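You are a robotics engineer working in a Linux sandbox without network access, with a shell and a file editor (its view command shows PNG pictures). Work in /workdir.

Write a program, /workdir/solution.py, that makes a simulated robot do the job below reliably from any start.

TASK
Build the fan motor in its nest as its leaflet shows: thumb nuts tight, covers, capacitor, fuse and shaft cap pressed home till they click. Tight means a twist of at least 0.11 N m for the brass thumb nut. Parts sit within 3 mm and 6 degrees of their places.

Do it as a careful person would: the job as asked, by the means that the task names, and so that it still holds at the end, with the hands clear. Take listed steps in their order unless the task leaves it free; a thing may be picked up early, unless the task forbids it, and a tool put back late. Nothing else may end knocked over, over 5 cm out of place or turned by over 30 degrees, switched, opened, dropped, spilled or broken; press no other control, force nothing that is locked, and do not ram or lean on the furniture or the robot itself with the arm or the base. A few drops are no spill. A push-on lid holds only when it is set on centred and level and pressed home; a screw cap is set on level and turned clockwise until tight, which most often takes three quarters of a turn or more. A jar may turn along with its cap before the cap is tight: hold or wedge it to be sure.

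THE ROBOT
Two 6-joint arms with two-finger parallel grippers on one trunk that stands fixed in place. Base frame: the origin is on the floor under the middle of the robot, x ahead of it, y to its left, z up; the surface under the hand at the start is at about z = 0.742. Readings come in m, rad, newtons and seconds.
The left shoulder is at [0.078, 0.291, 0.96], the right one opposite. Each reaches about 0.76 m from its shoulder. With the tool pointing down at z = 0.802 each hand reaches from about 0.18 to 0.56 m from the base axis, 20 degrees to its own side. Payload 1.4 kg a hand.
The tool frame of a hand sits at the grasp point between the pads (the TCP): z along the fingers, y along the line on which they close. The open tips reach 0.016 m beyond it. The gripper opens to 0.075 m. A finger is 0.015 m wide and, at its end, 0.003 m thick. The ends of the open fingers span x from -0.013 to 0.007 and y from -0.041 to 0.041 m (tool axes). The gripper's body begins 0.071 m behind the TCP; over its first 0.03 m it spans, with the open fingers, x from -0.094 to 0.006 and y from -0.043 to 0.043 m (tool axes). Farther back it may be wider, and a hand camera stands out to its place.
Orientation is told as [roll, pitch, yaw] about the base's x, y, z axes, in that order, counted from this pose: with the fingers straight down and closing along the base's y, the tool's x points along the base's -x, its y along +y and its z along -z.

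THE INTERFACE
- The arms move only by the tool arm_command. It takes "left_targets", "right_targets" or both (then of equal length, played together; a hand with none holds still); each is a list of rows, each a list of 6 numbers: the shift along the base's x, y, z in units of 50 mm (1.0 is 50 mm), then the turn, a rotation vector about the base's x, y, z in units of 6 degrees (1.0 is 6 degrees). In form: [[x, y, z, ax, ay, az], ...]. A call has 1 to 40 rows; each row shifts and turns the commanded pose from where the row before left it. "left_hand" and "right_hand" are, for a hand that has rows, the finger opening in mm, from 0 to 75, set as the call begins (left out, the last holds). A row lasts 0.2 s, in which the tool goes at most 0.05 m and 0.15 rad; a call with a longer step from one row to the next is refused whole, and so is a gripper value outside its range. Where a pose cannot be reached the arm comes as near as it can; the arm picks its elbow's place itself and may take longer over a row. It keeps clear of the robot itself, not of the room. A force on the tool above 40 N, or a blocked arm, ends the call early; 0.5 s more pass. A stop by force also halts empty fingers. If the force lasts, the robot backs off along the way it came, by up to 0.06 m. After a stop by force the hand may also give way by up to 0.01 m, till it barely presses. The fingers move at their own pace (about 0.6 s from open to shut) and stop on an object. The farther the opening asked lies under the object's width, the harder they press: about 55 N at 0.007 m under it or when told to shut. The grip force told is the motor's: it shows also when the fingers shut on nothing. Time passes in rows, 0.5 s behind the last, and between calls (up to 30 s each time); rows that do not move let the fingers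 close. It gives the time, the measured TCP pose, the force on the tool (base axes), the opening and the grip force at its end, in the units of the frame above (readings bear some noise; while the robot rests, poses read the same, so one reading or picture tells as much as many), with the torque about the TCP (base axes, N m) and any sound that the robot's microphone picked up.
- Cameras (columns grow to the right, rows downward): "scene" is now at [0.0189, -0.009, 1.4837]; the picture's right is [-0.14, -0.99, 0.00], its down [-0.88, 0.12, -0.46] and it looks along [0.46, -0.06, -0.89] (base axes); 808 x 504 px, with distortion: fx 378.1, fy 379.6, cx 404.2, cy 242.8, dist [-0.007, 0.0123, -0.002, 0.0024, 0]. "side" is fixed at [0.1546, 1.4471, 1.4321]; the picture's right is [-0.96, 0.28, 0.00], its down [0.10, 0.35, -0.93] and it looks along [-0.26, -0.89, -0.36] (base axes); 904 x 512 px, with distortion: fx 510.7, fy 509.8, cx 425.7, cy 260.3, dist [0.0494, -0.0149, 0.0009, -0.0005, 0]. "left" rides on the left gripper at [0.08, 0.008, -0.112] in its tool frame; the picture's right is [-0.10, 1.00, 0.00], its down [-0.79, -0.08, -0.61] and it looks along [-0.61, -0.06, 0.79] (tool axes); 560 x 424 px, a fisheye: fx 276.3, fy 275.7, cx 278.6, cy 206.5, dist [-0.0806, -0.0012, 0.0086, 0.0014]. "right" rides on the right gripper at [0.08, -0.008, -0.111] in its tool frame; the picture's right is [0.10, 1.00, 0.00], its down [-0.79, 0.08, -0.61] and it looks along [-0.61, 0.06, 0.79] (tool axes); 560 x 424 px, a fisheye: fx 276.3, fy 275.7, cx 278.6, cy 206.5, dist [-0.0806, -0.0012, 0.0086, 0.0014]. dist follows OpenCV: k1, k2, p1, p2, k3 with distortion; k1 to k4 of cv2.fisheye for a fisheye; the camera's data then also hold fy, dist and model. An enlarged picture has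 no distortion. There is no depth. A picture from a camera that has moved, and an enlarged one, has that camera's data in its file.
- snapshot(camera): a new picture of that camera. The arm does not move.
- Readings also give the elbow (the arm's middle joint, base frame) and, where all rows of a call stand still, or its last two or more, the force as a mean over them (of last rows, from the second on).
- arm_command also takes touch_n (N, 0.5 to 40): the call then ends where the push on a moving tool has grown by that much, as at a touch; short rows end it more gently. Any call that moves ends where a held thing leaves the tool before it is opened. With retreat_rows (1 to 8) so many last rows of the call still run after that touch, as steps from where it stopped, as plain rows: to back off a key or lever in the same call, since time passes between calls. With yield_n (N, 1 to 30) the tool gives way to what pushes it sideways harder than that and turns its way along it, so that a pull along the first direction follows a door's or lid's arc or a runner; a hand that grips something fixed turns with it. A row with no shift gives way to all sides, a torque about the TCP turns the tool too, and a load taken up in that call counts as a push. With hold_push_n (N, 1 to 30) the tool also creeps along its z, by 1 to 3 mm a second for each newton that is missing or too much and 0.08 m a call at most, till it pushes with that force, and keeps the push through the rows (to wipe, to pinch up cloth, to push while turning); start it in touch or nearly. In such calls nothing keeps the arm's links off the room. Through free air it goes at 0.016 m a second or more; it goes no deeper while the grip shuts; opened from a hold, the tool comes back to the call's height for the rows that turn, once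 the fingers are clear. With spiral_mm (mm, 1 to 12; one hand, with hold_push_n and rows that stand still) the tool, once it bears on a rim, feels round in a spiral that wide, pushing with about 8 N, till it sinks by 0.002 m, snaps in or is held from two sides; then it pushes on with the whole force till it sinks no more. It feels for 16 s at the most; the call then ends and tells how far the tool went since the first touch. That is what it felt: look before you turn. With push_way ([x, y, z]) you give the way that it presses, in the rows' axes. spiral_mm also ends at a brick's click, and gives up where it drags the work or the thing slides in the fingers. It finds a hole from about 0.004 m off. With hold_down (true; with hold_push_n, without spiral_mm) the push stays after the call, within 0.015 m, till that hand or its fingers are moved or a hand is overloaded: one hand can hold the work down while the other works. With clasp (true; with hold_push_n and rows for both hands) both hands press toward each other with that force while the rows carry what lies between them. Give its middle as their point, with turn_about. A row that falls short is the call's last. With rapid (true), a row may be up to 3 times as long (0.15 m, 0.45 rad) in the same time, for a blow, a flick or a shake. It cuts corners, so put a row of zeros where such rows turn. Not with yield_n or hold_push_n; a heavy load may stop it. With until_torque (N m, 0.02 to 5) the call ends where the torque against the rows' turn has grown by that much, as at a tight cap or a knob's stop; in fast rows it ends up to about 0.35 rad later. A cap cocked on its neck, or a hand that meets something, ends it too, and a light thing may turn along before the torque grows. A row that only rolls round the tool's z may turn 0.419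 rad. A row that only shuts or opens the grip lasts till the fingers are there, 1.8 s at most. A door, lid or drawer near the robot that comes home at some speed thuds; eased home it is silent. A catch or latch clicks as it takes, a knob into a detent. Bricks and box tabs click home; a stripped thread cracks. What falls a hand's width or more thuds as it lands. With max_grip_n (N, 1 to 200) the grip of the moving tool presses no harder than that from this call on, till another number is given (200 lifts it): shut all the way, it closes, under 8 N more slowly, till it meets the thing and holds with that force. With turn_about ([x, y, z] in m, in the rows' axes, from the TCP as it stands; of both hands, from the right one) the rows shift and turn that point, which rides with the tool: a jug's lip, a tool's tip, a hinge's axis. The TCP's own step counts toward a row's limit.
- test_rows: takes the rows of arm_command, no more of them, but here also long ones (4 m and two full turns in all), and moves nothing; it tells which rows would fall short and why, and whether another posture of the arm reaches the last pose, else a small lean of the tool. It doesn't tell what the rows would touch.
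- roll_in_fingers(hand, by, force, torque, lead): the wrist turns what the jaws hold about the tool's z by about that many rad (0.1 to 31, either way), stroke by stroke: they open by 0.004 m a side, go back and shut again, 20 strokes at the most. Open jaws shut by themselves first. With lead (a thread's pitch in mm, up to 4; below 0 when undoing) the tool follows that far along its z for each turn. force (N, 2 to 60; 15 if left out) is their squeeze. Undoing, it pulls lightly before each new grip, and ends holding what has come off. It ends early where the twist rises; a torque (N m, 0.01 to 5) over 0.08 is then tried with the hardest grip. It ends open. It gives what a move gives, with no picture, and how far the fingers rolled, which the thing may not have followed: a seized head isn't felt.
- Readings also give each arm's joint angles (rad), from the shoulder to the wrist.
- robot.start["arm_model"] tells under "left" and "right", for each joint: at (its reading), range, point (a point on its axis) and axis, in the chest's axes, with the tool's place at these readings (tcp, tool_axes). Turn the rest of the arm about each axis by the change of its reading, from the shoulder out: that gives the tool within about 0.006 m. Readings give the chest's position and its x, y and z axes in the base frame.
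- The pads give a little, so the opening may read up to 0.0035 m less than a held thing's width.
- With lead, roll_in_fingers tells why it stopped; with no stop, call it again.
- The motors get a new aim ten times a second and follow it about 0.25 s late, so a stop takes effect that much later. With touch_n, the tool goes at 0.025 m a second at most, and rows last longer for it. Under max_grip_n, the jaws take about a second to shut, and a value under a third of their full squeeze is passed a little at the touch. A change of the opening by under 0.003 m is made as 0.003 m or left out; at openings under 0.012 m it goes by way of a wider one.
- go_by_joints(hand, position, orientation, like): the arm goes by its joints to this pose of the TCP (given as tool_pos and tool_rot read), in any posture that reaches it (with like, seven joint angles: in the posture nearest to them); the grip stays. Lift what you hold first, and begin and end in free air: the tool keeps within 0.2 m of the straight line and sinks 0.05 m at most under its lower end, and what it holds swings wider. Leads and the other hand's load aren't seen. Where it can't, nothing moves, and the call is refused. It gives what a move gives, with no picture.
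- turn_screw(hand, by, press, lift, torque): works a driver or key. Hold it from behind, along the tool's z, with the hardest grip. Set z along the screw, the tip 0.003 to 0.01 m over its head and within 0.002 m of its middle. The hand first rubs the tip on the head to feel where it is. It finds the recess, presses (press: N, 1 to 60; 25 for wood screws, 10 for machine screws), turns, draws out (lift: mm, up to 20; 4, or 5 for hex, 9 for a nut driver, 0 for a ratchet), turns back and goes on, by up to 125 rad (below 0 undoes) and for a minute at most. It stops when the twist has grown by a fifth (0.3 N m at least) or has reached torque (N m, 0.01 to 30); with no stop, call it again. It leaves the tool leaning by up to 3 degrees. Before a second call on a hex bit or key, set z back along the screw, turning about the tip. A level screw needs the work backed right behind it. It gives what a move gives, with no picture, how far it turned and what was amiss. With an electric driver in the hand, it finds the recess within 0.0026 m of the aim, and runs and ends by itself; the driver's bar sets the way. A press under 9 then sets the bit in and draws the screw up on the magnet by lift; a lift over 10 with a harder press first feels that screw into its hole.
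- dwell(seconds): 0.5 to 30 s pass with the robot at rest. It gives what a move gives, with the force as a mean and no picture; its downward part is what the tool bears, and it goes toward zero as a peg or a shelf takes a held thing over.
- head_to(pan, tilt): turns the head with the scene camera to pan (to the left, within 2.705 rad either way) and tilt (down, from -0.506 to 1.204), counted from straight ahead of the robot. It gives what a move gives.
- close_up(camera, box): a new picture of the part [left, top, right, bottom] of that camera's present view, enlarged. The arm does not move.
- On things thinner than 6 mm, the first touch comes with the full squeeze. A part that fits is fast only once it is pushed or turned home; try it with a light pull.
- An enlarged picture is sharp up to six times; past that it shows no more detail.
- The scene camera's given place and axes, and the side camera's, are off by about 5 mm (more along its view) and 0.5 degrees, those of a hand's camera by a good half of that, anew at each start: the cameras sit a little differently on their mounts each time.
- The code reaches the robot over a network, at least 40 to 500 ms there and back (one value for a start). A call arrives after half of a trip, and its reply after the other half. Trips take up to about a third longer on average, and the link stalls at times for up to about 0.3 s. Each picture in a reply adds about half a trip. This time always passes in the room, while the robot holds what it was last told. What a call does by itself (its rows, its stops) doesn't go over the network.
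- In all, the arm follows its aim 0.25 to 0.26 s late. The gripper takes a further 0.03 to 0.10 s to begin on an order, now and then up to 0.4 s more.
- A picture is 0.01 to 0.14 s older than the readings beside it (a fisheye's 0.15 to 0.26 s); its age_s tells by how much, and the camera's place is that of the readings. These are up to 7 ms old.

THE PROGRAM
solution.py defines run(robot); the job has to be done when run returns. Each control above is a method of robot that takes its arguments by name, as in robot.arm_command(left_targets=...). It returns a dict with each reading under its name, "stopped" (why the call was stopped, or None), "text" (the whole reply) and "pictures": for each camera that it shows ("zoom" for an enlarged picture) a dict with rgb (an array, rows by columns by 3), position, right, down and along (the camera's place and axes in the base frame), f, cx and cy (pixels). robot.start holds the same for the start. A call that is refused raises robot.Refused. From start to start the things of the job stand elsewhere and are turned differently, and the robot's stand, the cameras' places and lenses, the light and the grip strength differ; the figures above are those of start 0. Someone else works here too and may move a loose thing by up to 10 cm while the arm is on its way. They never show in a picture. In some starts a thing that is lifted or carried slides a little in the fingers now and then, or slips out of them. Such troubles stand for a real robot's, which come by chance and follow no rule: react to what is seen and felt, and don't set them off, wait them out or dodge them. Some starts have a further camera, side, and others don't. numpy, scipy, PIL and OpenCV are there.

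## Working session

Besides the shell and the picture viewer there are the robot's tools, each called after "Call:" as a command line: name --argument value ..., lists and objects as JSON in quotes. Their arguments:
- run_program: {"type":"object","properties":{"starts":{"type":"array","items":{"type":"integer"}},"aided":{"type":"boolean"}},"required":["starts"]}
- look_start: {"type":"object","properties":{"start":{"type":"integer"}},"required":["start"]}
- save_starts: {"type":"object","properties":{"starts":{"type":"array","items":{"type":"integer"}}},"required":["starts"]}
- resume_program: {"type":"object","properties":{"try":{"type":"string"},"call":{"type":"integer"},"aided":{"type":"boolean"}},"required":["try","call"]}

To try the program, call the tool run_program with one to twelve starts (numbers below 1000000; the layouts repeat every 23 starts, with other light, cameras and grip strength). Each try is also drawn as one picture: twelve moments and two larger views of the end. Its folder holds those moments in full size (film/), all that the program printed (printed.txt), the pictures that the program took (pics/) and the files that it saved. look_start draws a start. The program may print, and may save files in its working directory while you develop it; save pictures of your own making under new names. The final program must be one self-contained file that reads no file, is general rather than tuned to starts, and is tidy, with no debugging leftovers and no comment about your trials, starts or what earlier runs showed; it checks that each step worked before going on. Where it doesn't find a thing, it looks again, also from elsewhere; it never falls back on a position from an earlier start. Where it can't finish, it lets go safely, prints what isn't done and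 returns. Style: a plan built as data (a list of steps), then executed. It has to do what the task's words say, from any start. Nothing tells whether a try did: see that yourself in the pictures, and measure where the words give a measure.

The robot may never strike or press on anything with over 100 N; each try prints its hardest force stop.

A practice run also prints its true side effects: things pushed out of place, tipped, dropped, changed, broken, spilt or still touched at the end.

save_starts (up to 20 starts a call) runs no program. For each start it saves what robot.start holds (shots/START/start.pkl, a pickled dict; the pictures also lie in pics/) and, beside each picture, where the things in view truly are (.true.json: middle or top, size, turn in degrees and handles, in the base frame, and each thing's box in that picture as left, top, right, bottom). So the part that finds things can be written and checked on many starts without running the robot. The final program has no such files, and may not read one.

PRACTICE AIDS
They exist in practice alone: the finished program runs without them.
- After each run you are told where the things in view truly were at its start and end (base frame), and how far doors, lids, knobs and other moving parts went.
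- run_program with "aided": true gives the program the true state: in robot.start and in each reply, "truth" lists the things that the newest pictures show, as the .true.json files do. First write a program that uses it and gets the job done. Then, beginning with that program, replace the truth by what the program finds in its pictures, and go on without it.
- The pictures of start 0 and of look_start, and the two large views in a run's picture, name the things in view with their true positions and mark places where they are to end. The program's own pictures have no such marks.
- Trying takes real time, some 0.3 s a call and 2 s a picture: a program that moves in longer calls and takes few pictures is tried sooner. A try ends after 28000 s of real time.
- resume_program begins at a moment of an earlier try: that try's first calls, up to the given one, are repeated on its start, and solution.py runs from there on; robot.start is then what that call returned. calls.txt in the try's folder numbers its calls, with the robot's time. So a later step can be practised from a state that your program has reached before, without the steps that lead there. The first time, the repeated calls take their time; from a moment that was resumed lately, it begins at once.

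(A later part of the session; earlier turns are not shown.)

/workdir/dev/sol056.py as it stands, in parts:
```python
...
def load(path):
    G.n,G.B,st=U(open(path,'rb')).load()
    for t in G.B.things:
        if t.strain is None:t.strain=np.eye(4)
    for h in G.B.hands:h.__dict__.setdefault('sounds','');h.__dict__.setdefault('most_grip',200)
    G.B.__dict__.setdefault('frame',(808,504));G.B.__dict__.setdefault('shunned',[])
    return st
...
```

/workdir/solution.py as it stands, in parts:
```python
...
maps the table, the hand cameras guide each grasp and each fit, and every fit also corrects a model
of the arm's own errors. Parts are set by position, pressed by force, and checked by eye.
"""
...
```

View /workdir/runs/063_start236/film.png

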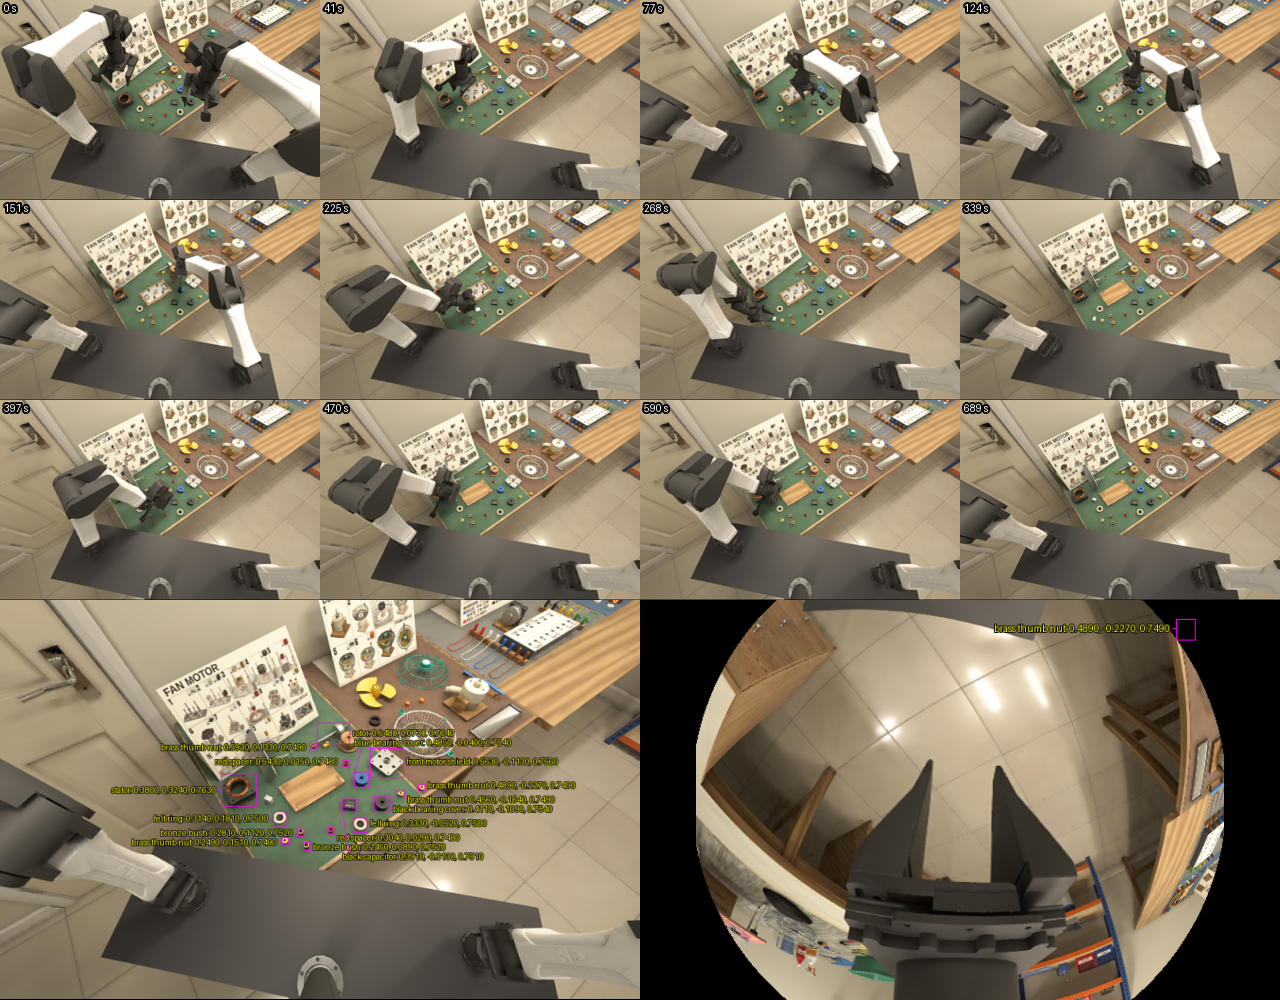

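```bash
cd /workdir; python - <<'E'
import cv2, numpy as np, json
d='runs/063_start236/'
names=['086','091','100','102','106','111']
ims=[]
for n in names:
    im=cv2.imread(d+f'pics/{n}_zoom.png'); j=json.load(open(d+f'pics/{n}_zoom.json'))
    print(n, im.shape, np.round(j['position'],3), np.round(j['along'],2), np.round(j['right'],2))
    im=cv2.resize(im,(520,400)); cv2.putText(im,n,(5,25),0,0.8,(0,0,255),2); ims.append(im)
f=[cv2.imread(d+'film/'+n) for n in ('05_225s.png','06_268s.png','07_339s.png')]
print(f[0].shape)
h,w=f[0].shape[:2]
f=[cv2.resize(x[int(h*.25):int(h*.75),int(w*.25):int(w*.65)],(520,400),interpolation=cv2.INTER_CUBIC) for x in f]
cv2.imwrite('/tmp/m.png',np.vstack([np.hstack(ims[:3]),np.hstack(ims[3:]),np.hstack(f)]))
E
sed -n 1881,2212p solution.py
```

```text
086 (560, 560, 3) [0.254 0.2   0.81 ] [ 0.45 -0.89 -0.  ] [0.89 0.45 0.05]
091 (560, 560, 3) [0.235 0.22  0.922] [ 0.09 -0.02 -1.  ] [-1.    0.03 -0.09]
100 (560, 560, 3) [0.119 0.283 1.027] [ 0.62 -0.49 -0.61] [ 0.11  0.83 -0.55]
102 (560, 560, 3) [0.113 0.23  1.137] [ 0.45 -0.07 -0.89] [-0.73  0.54 -0.41]
106 (560, 560, 3) [0.112 0.234 1.129] [ 0.48 -0.1  -0.87] [-0.68  0.58 -0.45]
111 (560, 560, 3) [0.118 0.276 1.032] [ 0.63 -0.45 -0.64] [ 0.01  0.82 -0.57]
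(400, 640, 3)
# ---------------------------------------------------------------- getting about

def load_of(bench, hand):
    """What a hand holds, as solids in the tool's frame."""
    return [Hull(carry(bench.belief[thing], thing.kind.corners) / MM) for thing in bench.things if thing.holder is hand]


def route(bench, hand, goal, opening):
    """Joint places from here to the goal's that keep the hand and its load off everything."""
    solids, obstacles = gripper(max(opening or 0, hand.width)) + load_of(bench, hand), bench.obstacles()
    ends = [hand.true(), hand.true(goal)]
    room = 0.025 if hand.calibrated else 0.05
    gaps = [clearance(solids, T, obstacles, room) for T in ends]

    def by_way_of(height, back):
        vias = [moved(T, UP * max(height - T[2, 3], 0) + back * unit((hand.base - T[:3, 3]) * [1, 1, 0])) for T in ends]
        knots = [hand.q, *np.clip(hand.joints(np.array(vias)), hand.LOW + 0.05, hand.HIGH - 0.05), goal]
        return np.vstack([np.linspace(a, b, int(np.abs(b - a).max() / 0.01) + 2)[1:] for a, b in zip(knots, knots[1:])])

    def paced(path):
        """The path in steps that are short near its ends, and how far each lies from the ends."""
        tools = hand.true(np.r_[[hand.q], path])
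        turns = np.linalg.norm(vector_of(tools[1:, :3, :3] @ tools[:-1, :3, :3].transpose(0, 2, 1)), axis=1)
        way = np.cumsum(np.maximum(np.linalg.norm(np.diff(tools[:, :3, 3], axis=0), axis=1), 0.3 * turns))
        pace = np.clip(0.008 + 0.4 * np.minimum(way, way[-1] - way), 0, 0.037)
        rows = np.cumsum(np.diff(way, prepend=0) / pace)
        picks = np.searchsorted(rows, np.linspace(0, rows[-1], int(rows[-1]) + 2)[1:]).clip(0, len(path) - 1)
        return path[picks], np.c_[way, way[-1] - way][picks]

    lowest = min(T[2, 3] for T in ends)
    paths = [paced(by_way_of(lowest + rise, back)) for rise in np.arange(0, 0.25, 0.03) for back in (0, 0.04, 0.1)]
    best = np.inf, None
    for path, away in sorted(paths, key=lambda one: len(one[0])):
        harm = 0
        for T, need in zip(hand.true(path), np.minimum((gaps + 0.25 * away).min(1) - 2 * MM, room)):
            harm += max(0, need - clearance(solids, T, obstacles, room)) ** 2
            if harm > best[0]:
                break
        if harm < best[0]:
            best = harm, path
        if harm == 0:
            break
    return best[1]


def free_to_open(bench, hand, tool, opening):
    """Whether the fingers, at a pose, would touch nothing on their way to an opening."""
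    swept = [finger for width in np.linspace(hand.width, opening, 5) for finger in gripper(width)[:2]]
    return abs(opening - hand.width) < 2 * MM or clearance(swept, tool, bench.obstacles(), 0.01) > 6 * MM


def travel(bench, hand, tool, opening=None):
    """Takes the hand through free air to a pose, with the other hand out of the way."""
    if not hand.reaches(tool, -0.03):
        raise Trouble("a place is out of reach")
    for other in bench.hands:
        if other is not hand:
            park(bench, other)
    hand.anchor()
    if opening is not None and not free_to_open(bench, hand, hand.true(), opening):
        path = route(bench, hand, hand.joints(tool), None)
        hand.move(path[:next((k + 2 for k, T in enumerate(hand.true(path)) if free_to_open(bench, hand, T, opening)), None)])
    hand.settle(route(bench, hand, hand.joints(tool), opening), opening)


def park(bench, hand):
    if np.abs(hand.q - hand.rest).max() > 0.1:
        hand.move(route(bench, hand, hand.rest, None))


def vantage(bench, hand, point, distance, swivel, pitch):
    """A free tool pose from which the hand's camera looks at a point, as near as can be to the one described."""
    radial, mount = heading(point - hand.base), hand.belief[hand.mount]
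    tries = np.array(list(itertools.product(np.arange(0, 0.2, 0.03), np.arange(-1.2, 1.3, 0.2), np.arange(-0.7, 1.5, 0.1))))
    tries = tries[np.argsort(np.abs(tries - [0, swivel, pitch]) @ [8, 1, 1])]
    turns = spin(2, radial + tries[:, 1]) @ spin(1, -tries[:, 2]) @ DOWN
    tools = np.tile(np.eye(4), (len(tries), 1, 1))
    tools[:, :3, :3] = turns
    tools[:, :3, 3] = point - turns @ mount[:3, 3] - turns @ mount[:3, 2] * (distance + tries[:, :1])
    obstacles, room = bench.obstacles(), 0.025 if hand.calibrated else 0.055
    for tool in tools[hand.reaches(tools, 0.1)]:
        if clearance(gripper(0.05), tool, obstacles, room) >= room:
            return tool
    raise Trouble("the hand finds no place to look from")


def calibrate(bench, hand):
    """Learns the arm's errors from a few views of the nest."""
    hand.settle([hand.rest], 75 * MM)
    bench.aim_camera(hand)
    for view in ((0.32, 0, 0), (0.27, -0.9, 0.4), (0.27, 0.9, 0.2)):
        travel(bench, hand, vantage(bench, hand, bench.pose(bench.nest)[:3, 3], *view), 50 * MM)
        bench.orient(hand)
        hand.calibrated = True


# ---------------------------------------------------------------- taking and setting down

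def lookout(bench, thing, plan):
    """From where, in a thing's frame, the hand sees it before a grasp: back along the fingers, and higher for a better view."""
    hand, T = plan.hand, bench.pose(thing)
    back = np.clip(0.03 - carry(inverse(plan.grasp), thing.kind.corners)[:, 2].min(), 0.035, 0.09)
    tools = [moved(T @ plan.grasp @ pose(-UP * back), UP * rise) for rise in np.arange(0, 0.09, 0.02)]
    points, others, obstacles = carry(T, thing.kind.skin), bench.bodies(bench.present([thing])), bench.obstacles([thing])

    def merit(tool):
        camera = tool @ bench.belief[hand.mount]
        eye, local = camera[:3, 3], carry(inverse(camera), points)
        return ((in_sight(eye, points, others) & (local[:, 1] > -0.9 * local[:, 2])).mean() + 0.6 * min(unit(eye - points.mean(0))[2], 0.5)
                - 2 * tool[2, 3] + hand.reaches(tool, 0.02) + 100 * clearance(gripper(plan.opening), tool, obstacles, 0.006))

    return inverse(T) @ max(tools, key=merit)


def approach(bench, thing, plan):
    """Brings the open hand over a thing, by sight; tells whether the thing rests as the plan took it to."""
    hand, over = plan.hand, lookout(bench, thing, plan)
    travel(bench, hand, bench.pose(thing) @ over, plan.opening)
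    for _ in range(3):
        if not bench.recognise(hand, thing):
            return False
        if np.linalg.norm((bench.pose(thing) @ over - hand.true())[:3, 3]) < 3 * MM:
            break
        hand.settle(hand.line(bench.pose(thing) @ over, 0.01))
    return True


def descend(bench, thing, plan):
    """Lowers the open fingers round a thing, with more looks if the joints have far to go; gives the pose aimed at."""
    hand, tool, rises = plan.hand, bench.pose(thing) @ plan.grasp, (0.028, 0.014)
    if far := np.linalg.norm(hand.joints(tool) - hand.q) > 0.25:
        hand.glide(*(moved(tool, way_out(tool) * rise) for rise in (0.032, 0.022)))
        bench.look(hand, thing)
        tool, rises = bench.pose(thing) @ plan.grasp, (0.02, 0.014)
    for rises, within in ((rises, (1.3, 1.3, 4)), ((-2 * MM * plan.rough,), (1.8, 1.8, 1.5))):
        if far and len(rises) == 1 and hand.q[2] < -0.8:
            bench.belief.loosen(hand.wander, np.diag(hand.WANDER ** 2))
            bench.look(hand, thing)
            tool = bench.pose(thing) @ plan.grasp
        hand.glide(*(moved(tool, way_out(tool) * rise) for rise in rises))
        hand.home_in(PAD, carry(tool, PAD) + way_out(tool) * rises[-1], within)
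    return tool


def take(bench, thing, plan):
    """Grips a thing over which the hand stands, and lifts it; tells whether it sits in the fingers as was planned."""
    hand, kind, tool = plan.hand, thing.kind, descend(bench, thing, plan)
    thing.missed += (tool,)
    bench.belief.loosen(thing, bench.ON_TABLE * 4)
    overlap = carry(bench.pose(thing), kind.corners)[:, 2].max() - carry(tool, FINGERTIPS)[:, 2].min()
    if (hand.true() - tool)[2, 3] > np.clip(overlap - 3.5 * MM, 5 * MM, 9 * MM):
        hand.withdraw(0.035)
        raise Trouble(f"the fingers do not get down to the {thing.name}")
    hand.grip(plan.width - kind.squash * MM, LIGHT_GRIP if plan.rough else FULL_GRIP)
    thing.hidden, thing.home = False, bench.pose(thing)[:3, 3] if thing.home is None else thing.home
    if not (min(kind.jaws) * MM if plan.rough else plan.width) - 7 * MM < hand.width < plan.width + 2 * MM:
        let_go(bench, hand, min(plan.opening, hand.width + 8 * MM), (0.035,))
        raise Trouble(f"the fingers did not close on the {thing.name}")
    held, thing.missed = inverse(hand.true()) @ bench.pose(thing), ()
    middle = carry(held, kind.middle)
    bench.put(thing, moved(held, [0, -middle[1], 0]), bench.IN_HAND, hand)
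    hand.burden = kind.weight, middle
    if kind.squash < 10:
        across = np.r_[held[1, :3], 0]
        thing.strain = np.eye(4) + np.outer(across, across) * ((hand.width + MM) / plan.width - 1)
    hand.settle(hand.line(moved(hand.true(), UP * 0.035), 0.008))
    if plan.rough:
        return True
    bench.check_hold(hand, thing)
    return bench.read_marks(hand, thing) and angle_between(bench.belief[thing][:3, 2], held[:3, 2]) < 12 * DEG


def let_go(bench, hand, opening, rises):
    """Opens the fingers and draws the hand off."""
    for thing in bench.things:
        if thing.holder is hand:
            bench.put(thing, bench.pose(thing), spread(0.7, 1))
    hand.burden = None
    hand.send([hand.q + hand.bias(hand.q)] * 2)
    hand.grip(opening)
    hand.withdraw(*rises)


def set_aside(bench, thing, plan, unseen=False):
    """Sets a held thing down on the mat."""
    hand, goal = plan.hand, plan.tool @ inverse(plan.grasp)
    travel(bench, hand, moved(plan.tool, UP * 0.02))
    if not unseen:
        bench.belief.loosen(thing, bench.IN_HAND)
        bench.check_hold(hand, thing)
    tool = goal @ inverse(bench.belief[thing])
    if not hand.reaches(tool, 0) or clearance(gripper(hand.width), tool, bench.obstacles(), 0.01) < 0:
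        tool = plan.tool
    tool = moved(grounded(thing, tool, bench.belief[thing]), -UP * MM)
    hand.rub(tool, PAD, 1, 0, hand.line(tool, 3 * MM))
    if not unseen and (hand.true() - tool)[2, 3] > 13 * MM:
        bench.shunned.append(goal[:3, 3])
        hand.rise(0.03)
        raise Trouble(f"something is in the way where the {thing.name} was to be set down")
    let_go(bench, hand, plan.width + 14 * MM, (0.035,))
    middles = (carry(T, thing.kind.middle) for T in (bench.pose(thing), goal))
    bench.put(thing, moved(goal, np.subtract(*middles) * [1, 1, 0]), bench.ON_TABLE)


def put_aside(bench, thing, avoid=(), roughest=np.inf):
    """Brings a thing to a roomy place on the mat; tells whether there was a way to."""
    plan = plan_aside(bench, thing, avoid) or plan_rough(bench, thing, avoid, roughest)
    if plan and approach(bench, thing, plan):
        set_aside(bench, thing, plan if take(bench, thing, plan) else plan_held(bench, thing), plan.rough)
        if plan.rough:
            thing.lost = True
            clear_hands(bench)
            bench.survey()
    return plan is not None


def raking_poses(bench, thing, out):
    """Goals for the stand in which its side bears on a thing and its rim reaches down behind it."""
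    corners = carry(bench.pose(thing), thing.kind.corners)
    behind = corners.mean(0) + out * (np.ptp(corners @ out) / 2 + 5 * MM)
    hooks = [pose(np.r_[behind[:2], corners[:, 2].max()], spin(2, heading(out)) @ spin(1, -tilt * DEG)) for tilt in (82, 84)]
    body = bench.stand.kind.solids[1]
    return [(hook @ pose((body.half[0], 0, -body.z[0]), spin(2, yaw * DEG)), 0.02, 0) for hook in hooks for yaw in range(0, 360, 15)]


def too_far(bench, thing):
    """Whether a small thing is better drawn nearer than gripped where it is; each grasp that has missed it counts."""
    limit = 0.73 + 0.02 * thing.kind.lies - 0.015 * min(len(thing.missed), 3)
    return thing.kind.radius < 0.03 and bench.reach(carry(bench.pose(thing), thing.kind.middle)) > limit


def rake(bench, thing):
    """Draws a thing nearer with the stand's rim; tells whether there was a way to."""
    stand, middle = bench.stand, carry(bench.pose(thing), thing.kind.middle)
    out = unit(min(((middle - hand.base) * [1, 1, 0] for hand in bench.hands), key=np.linalg.norm))
    goals = raking_poses(bench, thing, out)
    if stand.lost or not plan_carry(bench, stand, goals):
        return False
    plan = fetch(bench, "stand", goals)[1]
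    hand, obstacles = plan.hand, bench.obstacles([thing])
    back = replace(plan, tool=grounded(stand, hand.true(), bench.belief[stand]))

    def room(tool):
        return clearance(gripper(hand.width) + load_of(bench, hand), tool, obstacles)

    travel(bench, hand, max((motion(np.r_[UP * 0.02, UP * aside], hand.base) @ plan.tool for aside in (0.11, -0.11)), key=room))
    bench.recognise(hand, thing)
    tool = raking_poses(bench, thing, out)[0][0] @ inverse(goals[0][0]) @ plan.tool
    way = max((0.08, 0.06, 0.04), key=lambda one: min(room(moved(tool, -out * one)), 0))
    hand.settle(hand.line(moved(tool, UP * 0.02), 0.01))
    hand.glide(moved(tool, -UP * 3 * MM), moved(tool, -(out + 0.12 * UP) * way))
    hand.rise(0.035)
    bench.put(thing, moved(bench.pose(thing), -out * (way - 5 * MM)), bench.ON_TABLE * 4)
    thing.missed = ()
    set_aside(bench, stand, back)
    return True


def make_room(bench, thing, goals=()):
    """Shifts what keeps the hand from a thing or its goals, or the thing itself, or at last the stand; tells whether it could."""
    def shifted(movable, places, **how):
        others, wanted = hindrances(bench, thing, functools.partial(places, bench, thing, **how), movable)
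        return any(put_aside(bench, other, wanted) for other in others)

    parts, everything = bench.loose([thing]), [one for one in bench.present([thing]) if not one.built]
    if goals and not easiest(sum(ends_of(bench, thing, bench.obstacles([thing, *parts]), goals), [])):
        return False
    return (shifted(parts, starts_of) or shifted(parts, ends_of, goals=goals) or put_aside(bench, thing, roughest=6)
            or too_far(bench, thing) and rake(bench, thing)
            or shifted(everything, starts_of) or shifted(everything, starts_of, rough=True) or put_aside(bench, thing))


def hiding_places(bench, kind):
    """Yields places where a thing was sought in vain, and then others that cover what the head camera cannot see."""
    places = [place for sought, place in bench.doubts if sought is kind][-2:]
    cells = bench.unseen[np.linalg.norm(bench.unseen - bench.pose(bench.nest)[:3, 3], axis=1) < 0.42]
    while places or len(cells):
        place = places.pop() if places else cells[cKDTree(cells).query_ball_point(cells, 0.1, return_length=True).argmax()]
        cells = cells[np.linalg.norm(cells - place, axis=1) > 0.12]
        yield place


def seek(bench, name):
    """The loose thing of a name that is nearest to the nest; the hands' cameras look where the head's cannot."""
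    for thorough, pitch in ((False, -0.6), (True, 0)):
        for place in hiding_places(bench, KINDS[name]):
            if bench.nearest_loose(name):
                break
            hand = min(bench.hands, key=lambda one: np.linalg.norm(one.base - place))
            with tolerated():
                travel(bench, hand, vantage(bench, hand, place, 0.28, 0, pitch))
                for found in bench.search(Survey(hand.picture(place[None], 0.14)), thorough, [(gripper(hand.width)[:3], hand.true())]):
                    found.hidden = True
    if not (thing := bench.nearest_loose(name)):
        raise Trouble(f"no {name} is in sight")
    return thing


def fetch(bench, name, goals):
    """Gets a thing of a name into a hand, so that it can be brought to one of its goals; gives it and the plan for that."""
    thing = seek(bench, name)
    for _ in range(9):
        plan = plan_carry(bench, thing, goals)
        if plan is None:
            twin = first(one for one in bench.loose([thing]) if one.name == name and plan_carry(bench, one, goals))
            if not (twin or make_room(bench, thing, goals)):
                raise Trouble(f"no grasp brings the {name} to its place")
            thing = twin or seek(bench, name)
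        elif approach(bench, thing, plan):
            if not take(bench, thing, plan) or plan.final:
                plan = plan_held(bench, thing, goals)
            if plan.final:
                return thing, plan
            set_aside(bench, thing, plan)
    raise Trouble(f"the {name} was taken up too often")


def clear_hands(bench):
    """Puts down what the hands hold and takes them out of the way."""
    for thing in bench.present():
        hand = thing.holder
        for unseen in (False, False, True):
            if thing.holder and hand.width > min(thing.kind.jaws) * MM / 2:
                with tolerated():
                    set_aside(bench, thing, plan_held(bench, thing), unseen)
        if thing.holder and hand.width <= min(thing.kind.jaws) * MM / 2:
            thing.holder, thing.lost, hand.burden = None, True, None
    for hand in bench.hands:
        park(bench, hand)


# ---------------------------------------------------------------- fitting a part
```

View /tmp/m.png

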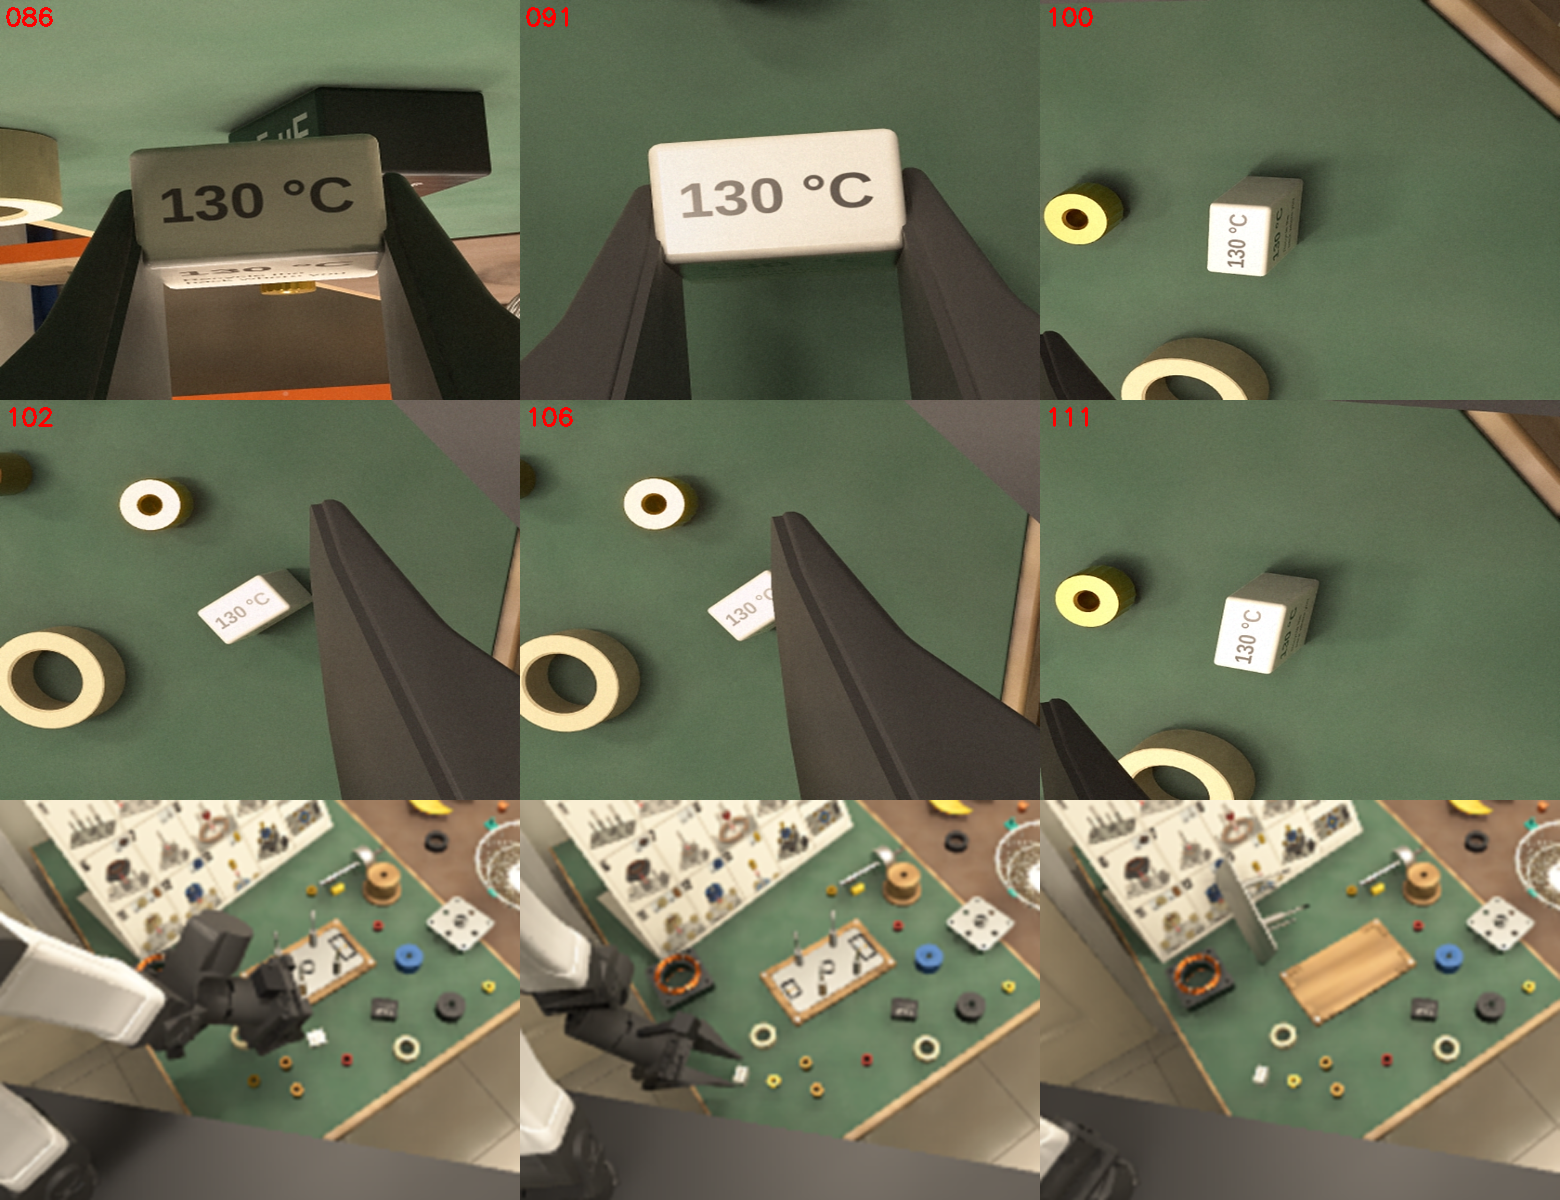

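```bash
cd /workdir; ls -t dev | head -30; cat dev/build.py; cat dev/l.sh; diff <(cat runs/061_start207/solution.py) solution.py | grep '^<' | tail -150 | cut -c1-200; cat runs/063_start236/pics/100_zoom.json
```

```text
final_063.py
core.py
k11.py
k10.py
k9.py
k8.py
k7.py
k6.py
k5.py
sol056.py
k4.py
k3.py
k2.py
k1.py
sv.sh
sv.py
sv2.py
r4.py
__pycache__
r3.py
r2.py
r1.py
g1.py
f1.py
t6.py
dry.py
harness.py
rp.py
t5.py
t4.py
import glob,sys
src=''.join(open(f).read() for f in sorted(glob.glob('/workdir/src/*.py')))
open('/workdir/dev/core.py','w').write(src.rstrip()+'\n')
#!/bin/bash
# l.sh RUN from to [grep -v pattern]
awk -v a=$2 -v b=$3 '$1+0>=a && $1+0<=b && $1~/^[0-9]+$/' /workdir/runs/$1*/log.txt | grep -Ev "${4:-zzzz}" | sed -E 's/^([0-9]+) [0-9]+s +/\1 /; s/ +/ /g; s/\[ /[/g; s/ \]/]/g; s/-0\. /0 /g; s/-0\.\]/0]/g; s/\. / /g; s/\.\]/]/g' | cut -c1-150
< """dev harness: logging, overlays, state pickles"""
< import sys,os,pickle,io,types,traceback,time
< import numpy as np,cv2
< np.set_printoptions(precision=1,suppress=True,linewidth=200)
< C=types.ModuleType('core');sys.modules['core']=C
< _src='"""Builds the fan motor in its nest, step by step as the leaflet shows.\n\nEvery thing is a small set of solids whose edges are fitted to enlarged pictures. The head camera\nmaps the table, th
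< from core import *
< G=types.SimpleNamespace(n=0,t=0,B=None,R=None,truth=None,on=True,hook=None)
< LOG=open('log.txt','w',buffering=1)
< def log(*a): print(G.n,'%.0fs'%G.t,*a,file=LOG)
< class Proxy:
<     def __init__(s,r): s._r=r;s.start=r.start;s.Refused=r.Refused
<     def __getattr__(s,k):
<         f=getattr(s._r,k)
<         def g(**kw):
<             G.n+=1;r=f(**kw);G.t=r.get('time_s',G.t);G.last=r
<             if r.get('truth'):G.truth=r['truth']
<             if r.get('stopped'):log('STOPPED',r['stopped'])
<             for line in r.get('text','').split('\n'):
<                 if line and not line.startswith(('left','right','chest','head pan','time_s','stopped','stops so far')) and k!='close_up':log('TEXT',line[:260])
<             return r
<         return g
< class P(pickle.Pickler):
<     def persistent_id(s,o):
<         if isinstance(o,Proxy):return 'robot'
<         if isinstance(o,C.Kind):return next(k for k,v in {**KINDS,'nest':NEST}.items() if v is o)
<         if isinstance(o,C.View):return 'none'
< class U(pickle.Unpickler):
<     def persistent_load(s,k): return G.R if k=='robot' else None if k=='none' else {**KINDS,'nest':NEST}[k]
< def save(tag,*st):
<     with open(f'state_{tag}_{G.n}.pkl','wb') as f:P(f).dump((G.n,G.B,st))
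< def load(path):
<     G.n,G.B,st=U(open(path,'rb')).load()
<     for t in G.B.things:
<         if t.strain is None:t.strain=np.eye(4)
<     for h in G.B.hands:h.__dict__.setdefault('sounds','');h.__dict__.setdefault('most_grip',200)
<     G.B.__dict__.setdefault('frame',(808,504));G.B.__dict__.setdefault('shunned',[])
<     return st
< def rel(T):
<     N=G.B.pose(G.B.nest);L=inverse(N)@T;p=L[:3,3]/MM;p[2]=(T[2,3]-TABLE_Z)/MM
<     return 'at %s tilt %s yaw %.1f'%(p,np.degrees(L[:2,2]),np.degrees(np.arctan2(L[1,0],L[0,0])))
< def held(h): return next((t for t in G.B.things if t.holder is h),None) if G.B else None
< def wrapm(cls,name,after=None,before=None):
<     f=getattr(cls,name)
<     def g(*a,**k):
<         x=before(*a,**k) if before else None
<         r=f(*a,**k)
<         if after:after(r,x,*a,**k)
<         return r
<     setattr(cls,name,g)
< def a_send(r,x,h,aims,*a,**k):
<     if G.B is None or G.B.nest.lost:return
<     t=held(h);who=[f.name for f in traceback.extract_stack()[:-2] if f.name not in('g','move','send','feel')][-2:]
<     log(' ',h.side[0],'.'.join(who),len(aims),rel(G.B.pose(t)) if t else 'tcp %s'%(h.true()[:3,3]/MM),'F',h.wrench[:3],'w%.1f g%.0f'%(h.width/MM,h.squeeze),'Tz%.2f'%h.wrench[5] if 'stroke' in who el
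< wrapm(C.Hand,'send',a_send)
< NL=open('nudge.txt','w',buffering=1)
< def a_nudge(r,x,h,point,shift): print(*np.round(np.r_[x[0]*1e3,(x[1]-x[0])*1e3,(h.aim-x[0])*1e3,(h.q-x[0])*1e3,h.bias(h.q)*1e3,shift*1e3,(carry(h.true(),point)-carry(h.true(x[0]),point))*1e3,h.wrenc
< wrapm(C.Hand,'nudge',a_nudge,lambda h,*a:(h.q,h.aim))
< def a_fit(r,x,*a,**k): G.fit=r
< wrapm(C.View,'fit',a_fit)
< def a_study(r,x,B,h,V,t,*a,**k):
<     f=G.fit;tw=twist_of(f.motion,f.about)
<     log('   see',t.name,'ok' if r else 'NO','sup %.2f n%d'%(f.support,f.count),'d',tw[:3]/MM,tw[3:]/DEG,rel(B.pose(t)) if t is not B.nest else '')
<     if not hasattr(V,'im'):V.im=(255*(V.rgb/255.)**.75).astype(np.uint8);pickle.dump((dict(rgb=None,f=V.f,cx=V.centre[0],cy=V.centre[1]),V.camera,h.true(),h.width,t.name,x),open(f'v_{G.n}.pkl','wb')
<     cam=V.camera;V.camera=h.camera()
<     Pt,_=V.edges(B.bodies(B.group(t)),B.in_the_way(h,V,t),8)
<     for u in V.project(Pt):cv2.circle(V.im,tuple(int(round(x*16)) for x in u),18,((255,0,255) if t.holder else (0,255,255)) if r else (255,0,0),-1,cv2.LINE_AA,4)
<     V.camera=cam;cv2.imwrite(f'look_{G.n}.jpg',V.im[::-1,::-1,::-1])
< wrapm(C.Bench,'study',a_study,lambda B,h,V,t,*a,**k:B.pose(t))
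< def a_plan(p,x,B,t,*a,**k):
<     pit=lambda T:np.arctan2(-T[2,0],-T[2,2])/DEG
<     log('PLAN',t.name,p and '%s pitch %.0f>%.0f final %s cost %.1f open %.0f goal %s'%(p.hand.side,pit(B.pose(t)@p.grasp),pit(p.tool),p.final,p.cost,p.opening/MM,rel(p.goal)))
< wrapm(C,'plan_carry',a_plan);wrapm(C,'plan_held',a_plan);wrapm(C,'plan_aside',a_plan);wrapm(C,'plan_rough',a_plan)
< wrapm(C.Bench,'read_marks',lambda r,x,B,h,t:t.kind.marks and log('   marks %.1f>%.1f'%(x,t.sure),'FLIP'*(not r)),lambda B,h,t:t.sure)
< C.print=lambda *a:log('PRINT',*a)
< wrapm(C.Bench,'recognise',lambda r,x,B,h,t:r or log('OTHERWISE',t.name,rel(B.pose(t))))
< def a_over(S,x,B):
<     G.S=S;cv2.imwrite(f'over_{G.n}.png',S.view.rgb[...,::-1])
< wrapm(C.Bench,'overview',a_over)
< def a_survey(r,x,B,*a,**k):
<     G.B=B;log('SURVEY lost',[t.name for t in B.things if t.lost])
<     V=G.S.view;im=V.rgb.copy()
<     for u in V.project(V.edges(B.bodies(B.present()),(),4)[0]):cv2.circle(im,tuple(int(round(x*16)) for x in u),10,(255,0,255),-1,cv2.LINE_AA,4)
<     cv2.imwrite(f'survey_{G.n}.jpg',im[...,::-1]);G.S=None
< wrapm(C.Bench,'survey',a_survey)
< wrapm(C.Bench,'aim_camera',lambda r,x,B,h:log('mount',r,'%.2f'%G.fit.support,twist_of(G.fit.motion,G.fit.about)*1e3))
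< def a_anchor(r,x,h):
<     if G.B and not G.B.nest.lost:print(G.n,h.side[0],'refused'*(x[2] is h.reply),(h.reading-x[0])[:3,3]*1e3,'trim',h.trim*1e3,'dt %.1f'%(G.t-x[1]),file=AL)
< AL=open('anchor.txt','w',buffering=1);wrapm(C.Arm,'anchor',a_anchor,lambda h:(h.reading,G.t,h.reply))
< def a_cal(r,x,B,h): log('offsets',h.side,h.error()*1e3,'trim',h.trim*1e3)
< wrapm(C,'calibrate',a_cal)
< wrapm(C,'turn_nut',lambda r,x,h,st,se,sw,an:log('TWIST %.3f sweep %.0f lean %.0f asked %.1f turns'%(r,sw/DEG,angle_between(st[:3,2],-UP)/DEG,an/6.28)))
< wrapm(C,'fetch',lambda r,x,*a,**k:save('f%02d'%G.k,*r))
< def go(robot,steps,state=None,extra=None,fix=None,tries=2):
<     C.TRIES=tries
<     G.R=Proxy(robot);k=-1;skip=None
<         if state:
<             import glob
<             st=load(sorted(glob.glob(f'/workdir/runs/{state[0]}*/state_*_{state[1]}.pkl'))[-1])
<             if st:
<                 f=C.fetch
<                 def once(*a,**kw): C.fetch=f;return st
<                 C.fetch=once
<             if fix:fix(G.B)
<         else: G.B=C.Bench(G.R,[s.part for s in PLAN if isinstance(s,Place)])
<         for k in steps:
<             G.k=k
<             if k==skip:continue
<             if C.fetch.__name__!='once':save('s%02d'%k)
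<             log('==== STEP',k,PLAN[k]);open('mem.txt','a').write('%d cpu %.0f peak %.0f\n'%(k,time.process_time(),__import__('resource').getrusage(0).ru_maxrss/1024))
<             if not C.perform(G.B,PLAN[k]):
<                 print('GAVE UP at',k,PLAN[k],'call',G.n)
<                 if k not in(3,4,5,6,15,21,23,25,27,33,34):break
<                 skip=k+1 if k in(3,5,33) else None
<         save('s%02d'%(k+1))
<         if extra:extra(G.B)
<         else:
<             with tolerated():C.clear_hands(G.B)
<         print('done',G.n,'calls')
<     except Exception as e:
<         log(traceback.format_exc());print('FAIL at call',G.n,repr(e)[:200])
<     go(robot,range(len(PLAN)),tries=7)
{"position": [0.1192, 0.283, 1.0268], "right": [0.1129, 0.829, -0.5477], "down": [0.7771, 0.2699, 0.5686], "along": [0.6192, -0.4898, -0.6137], "f": 1313.5, "cx": -206.7, "cy": 661.4, "age_s": 0.246}
```

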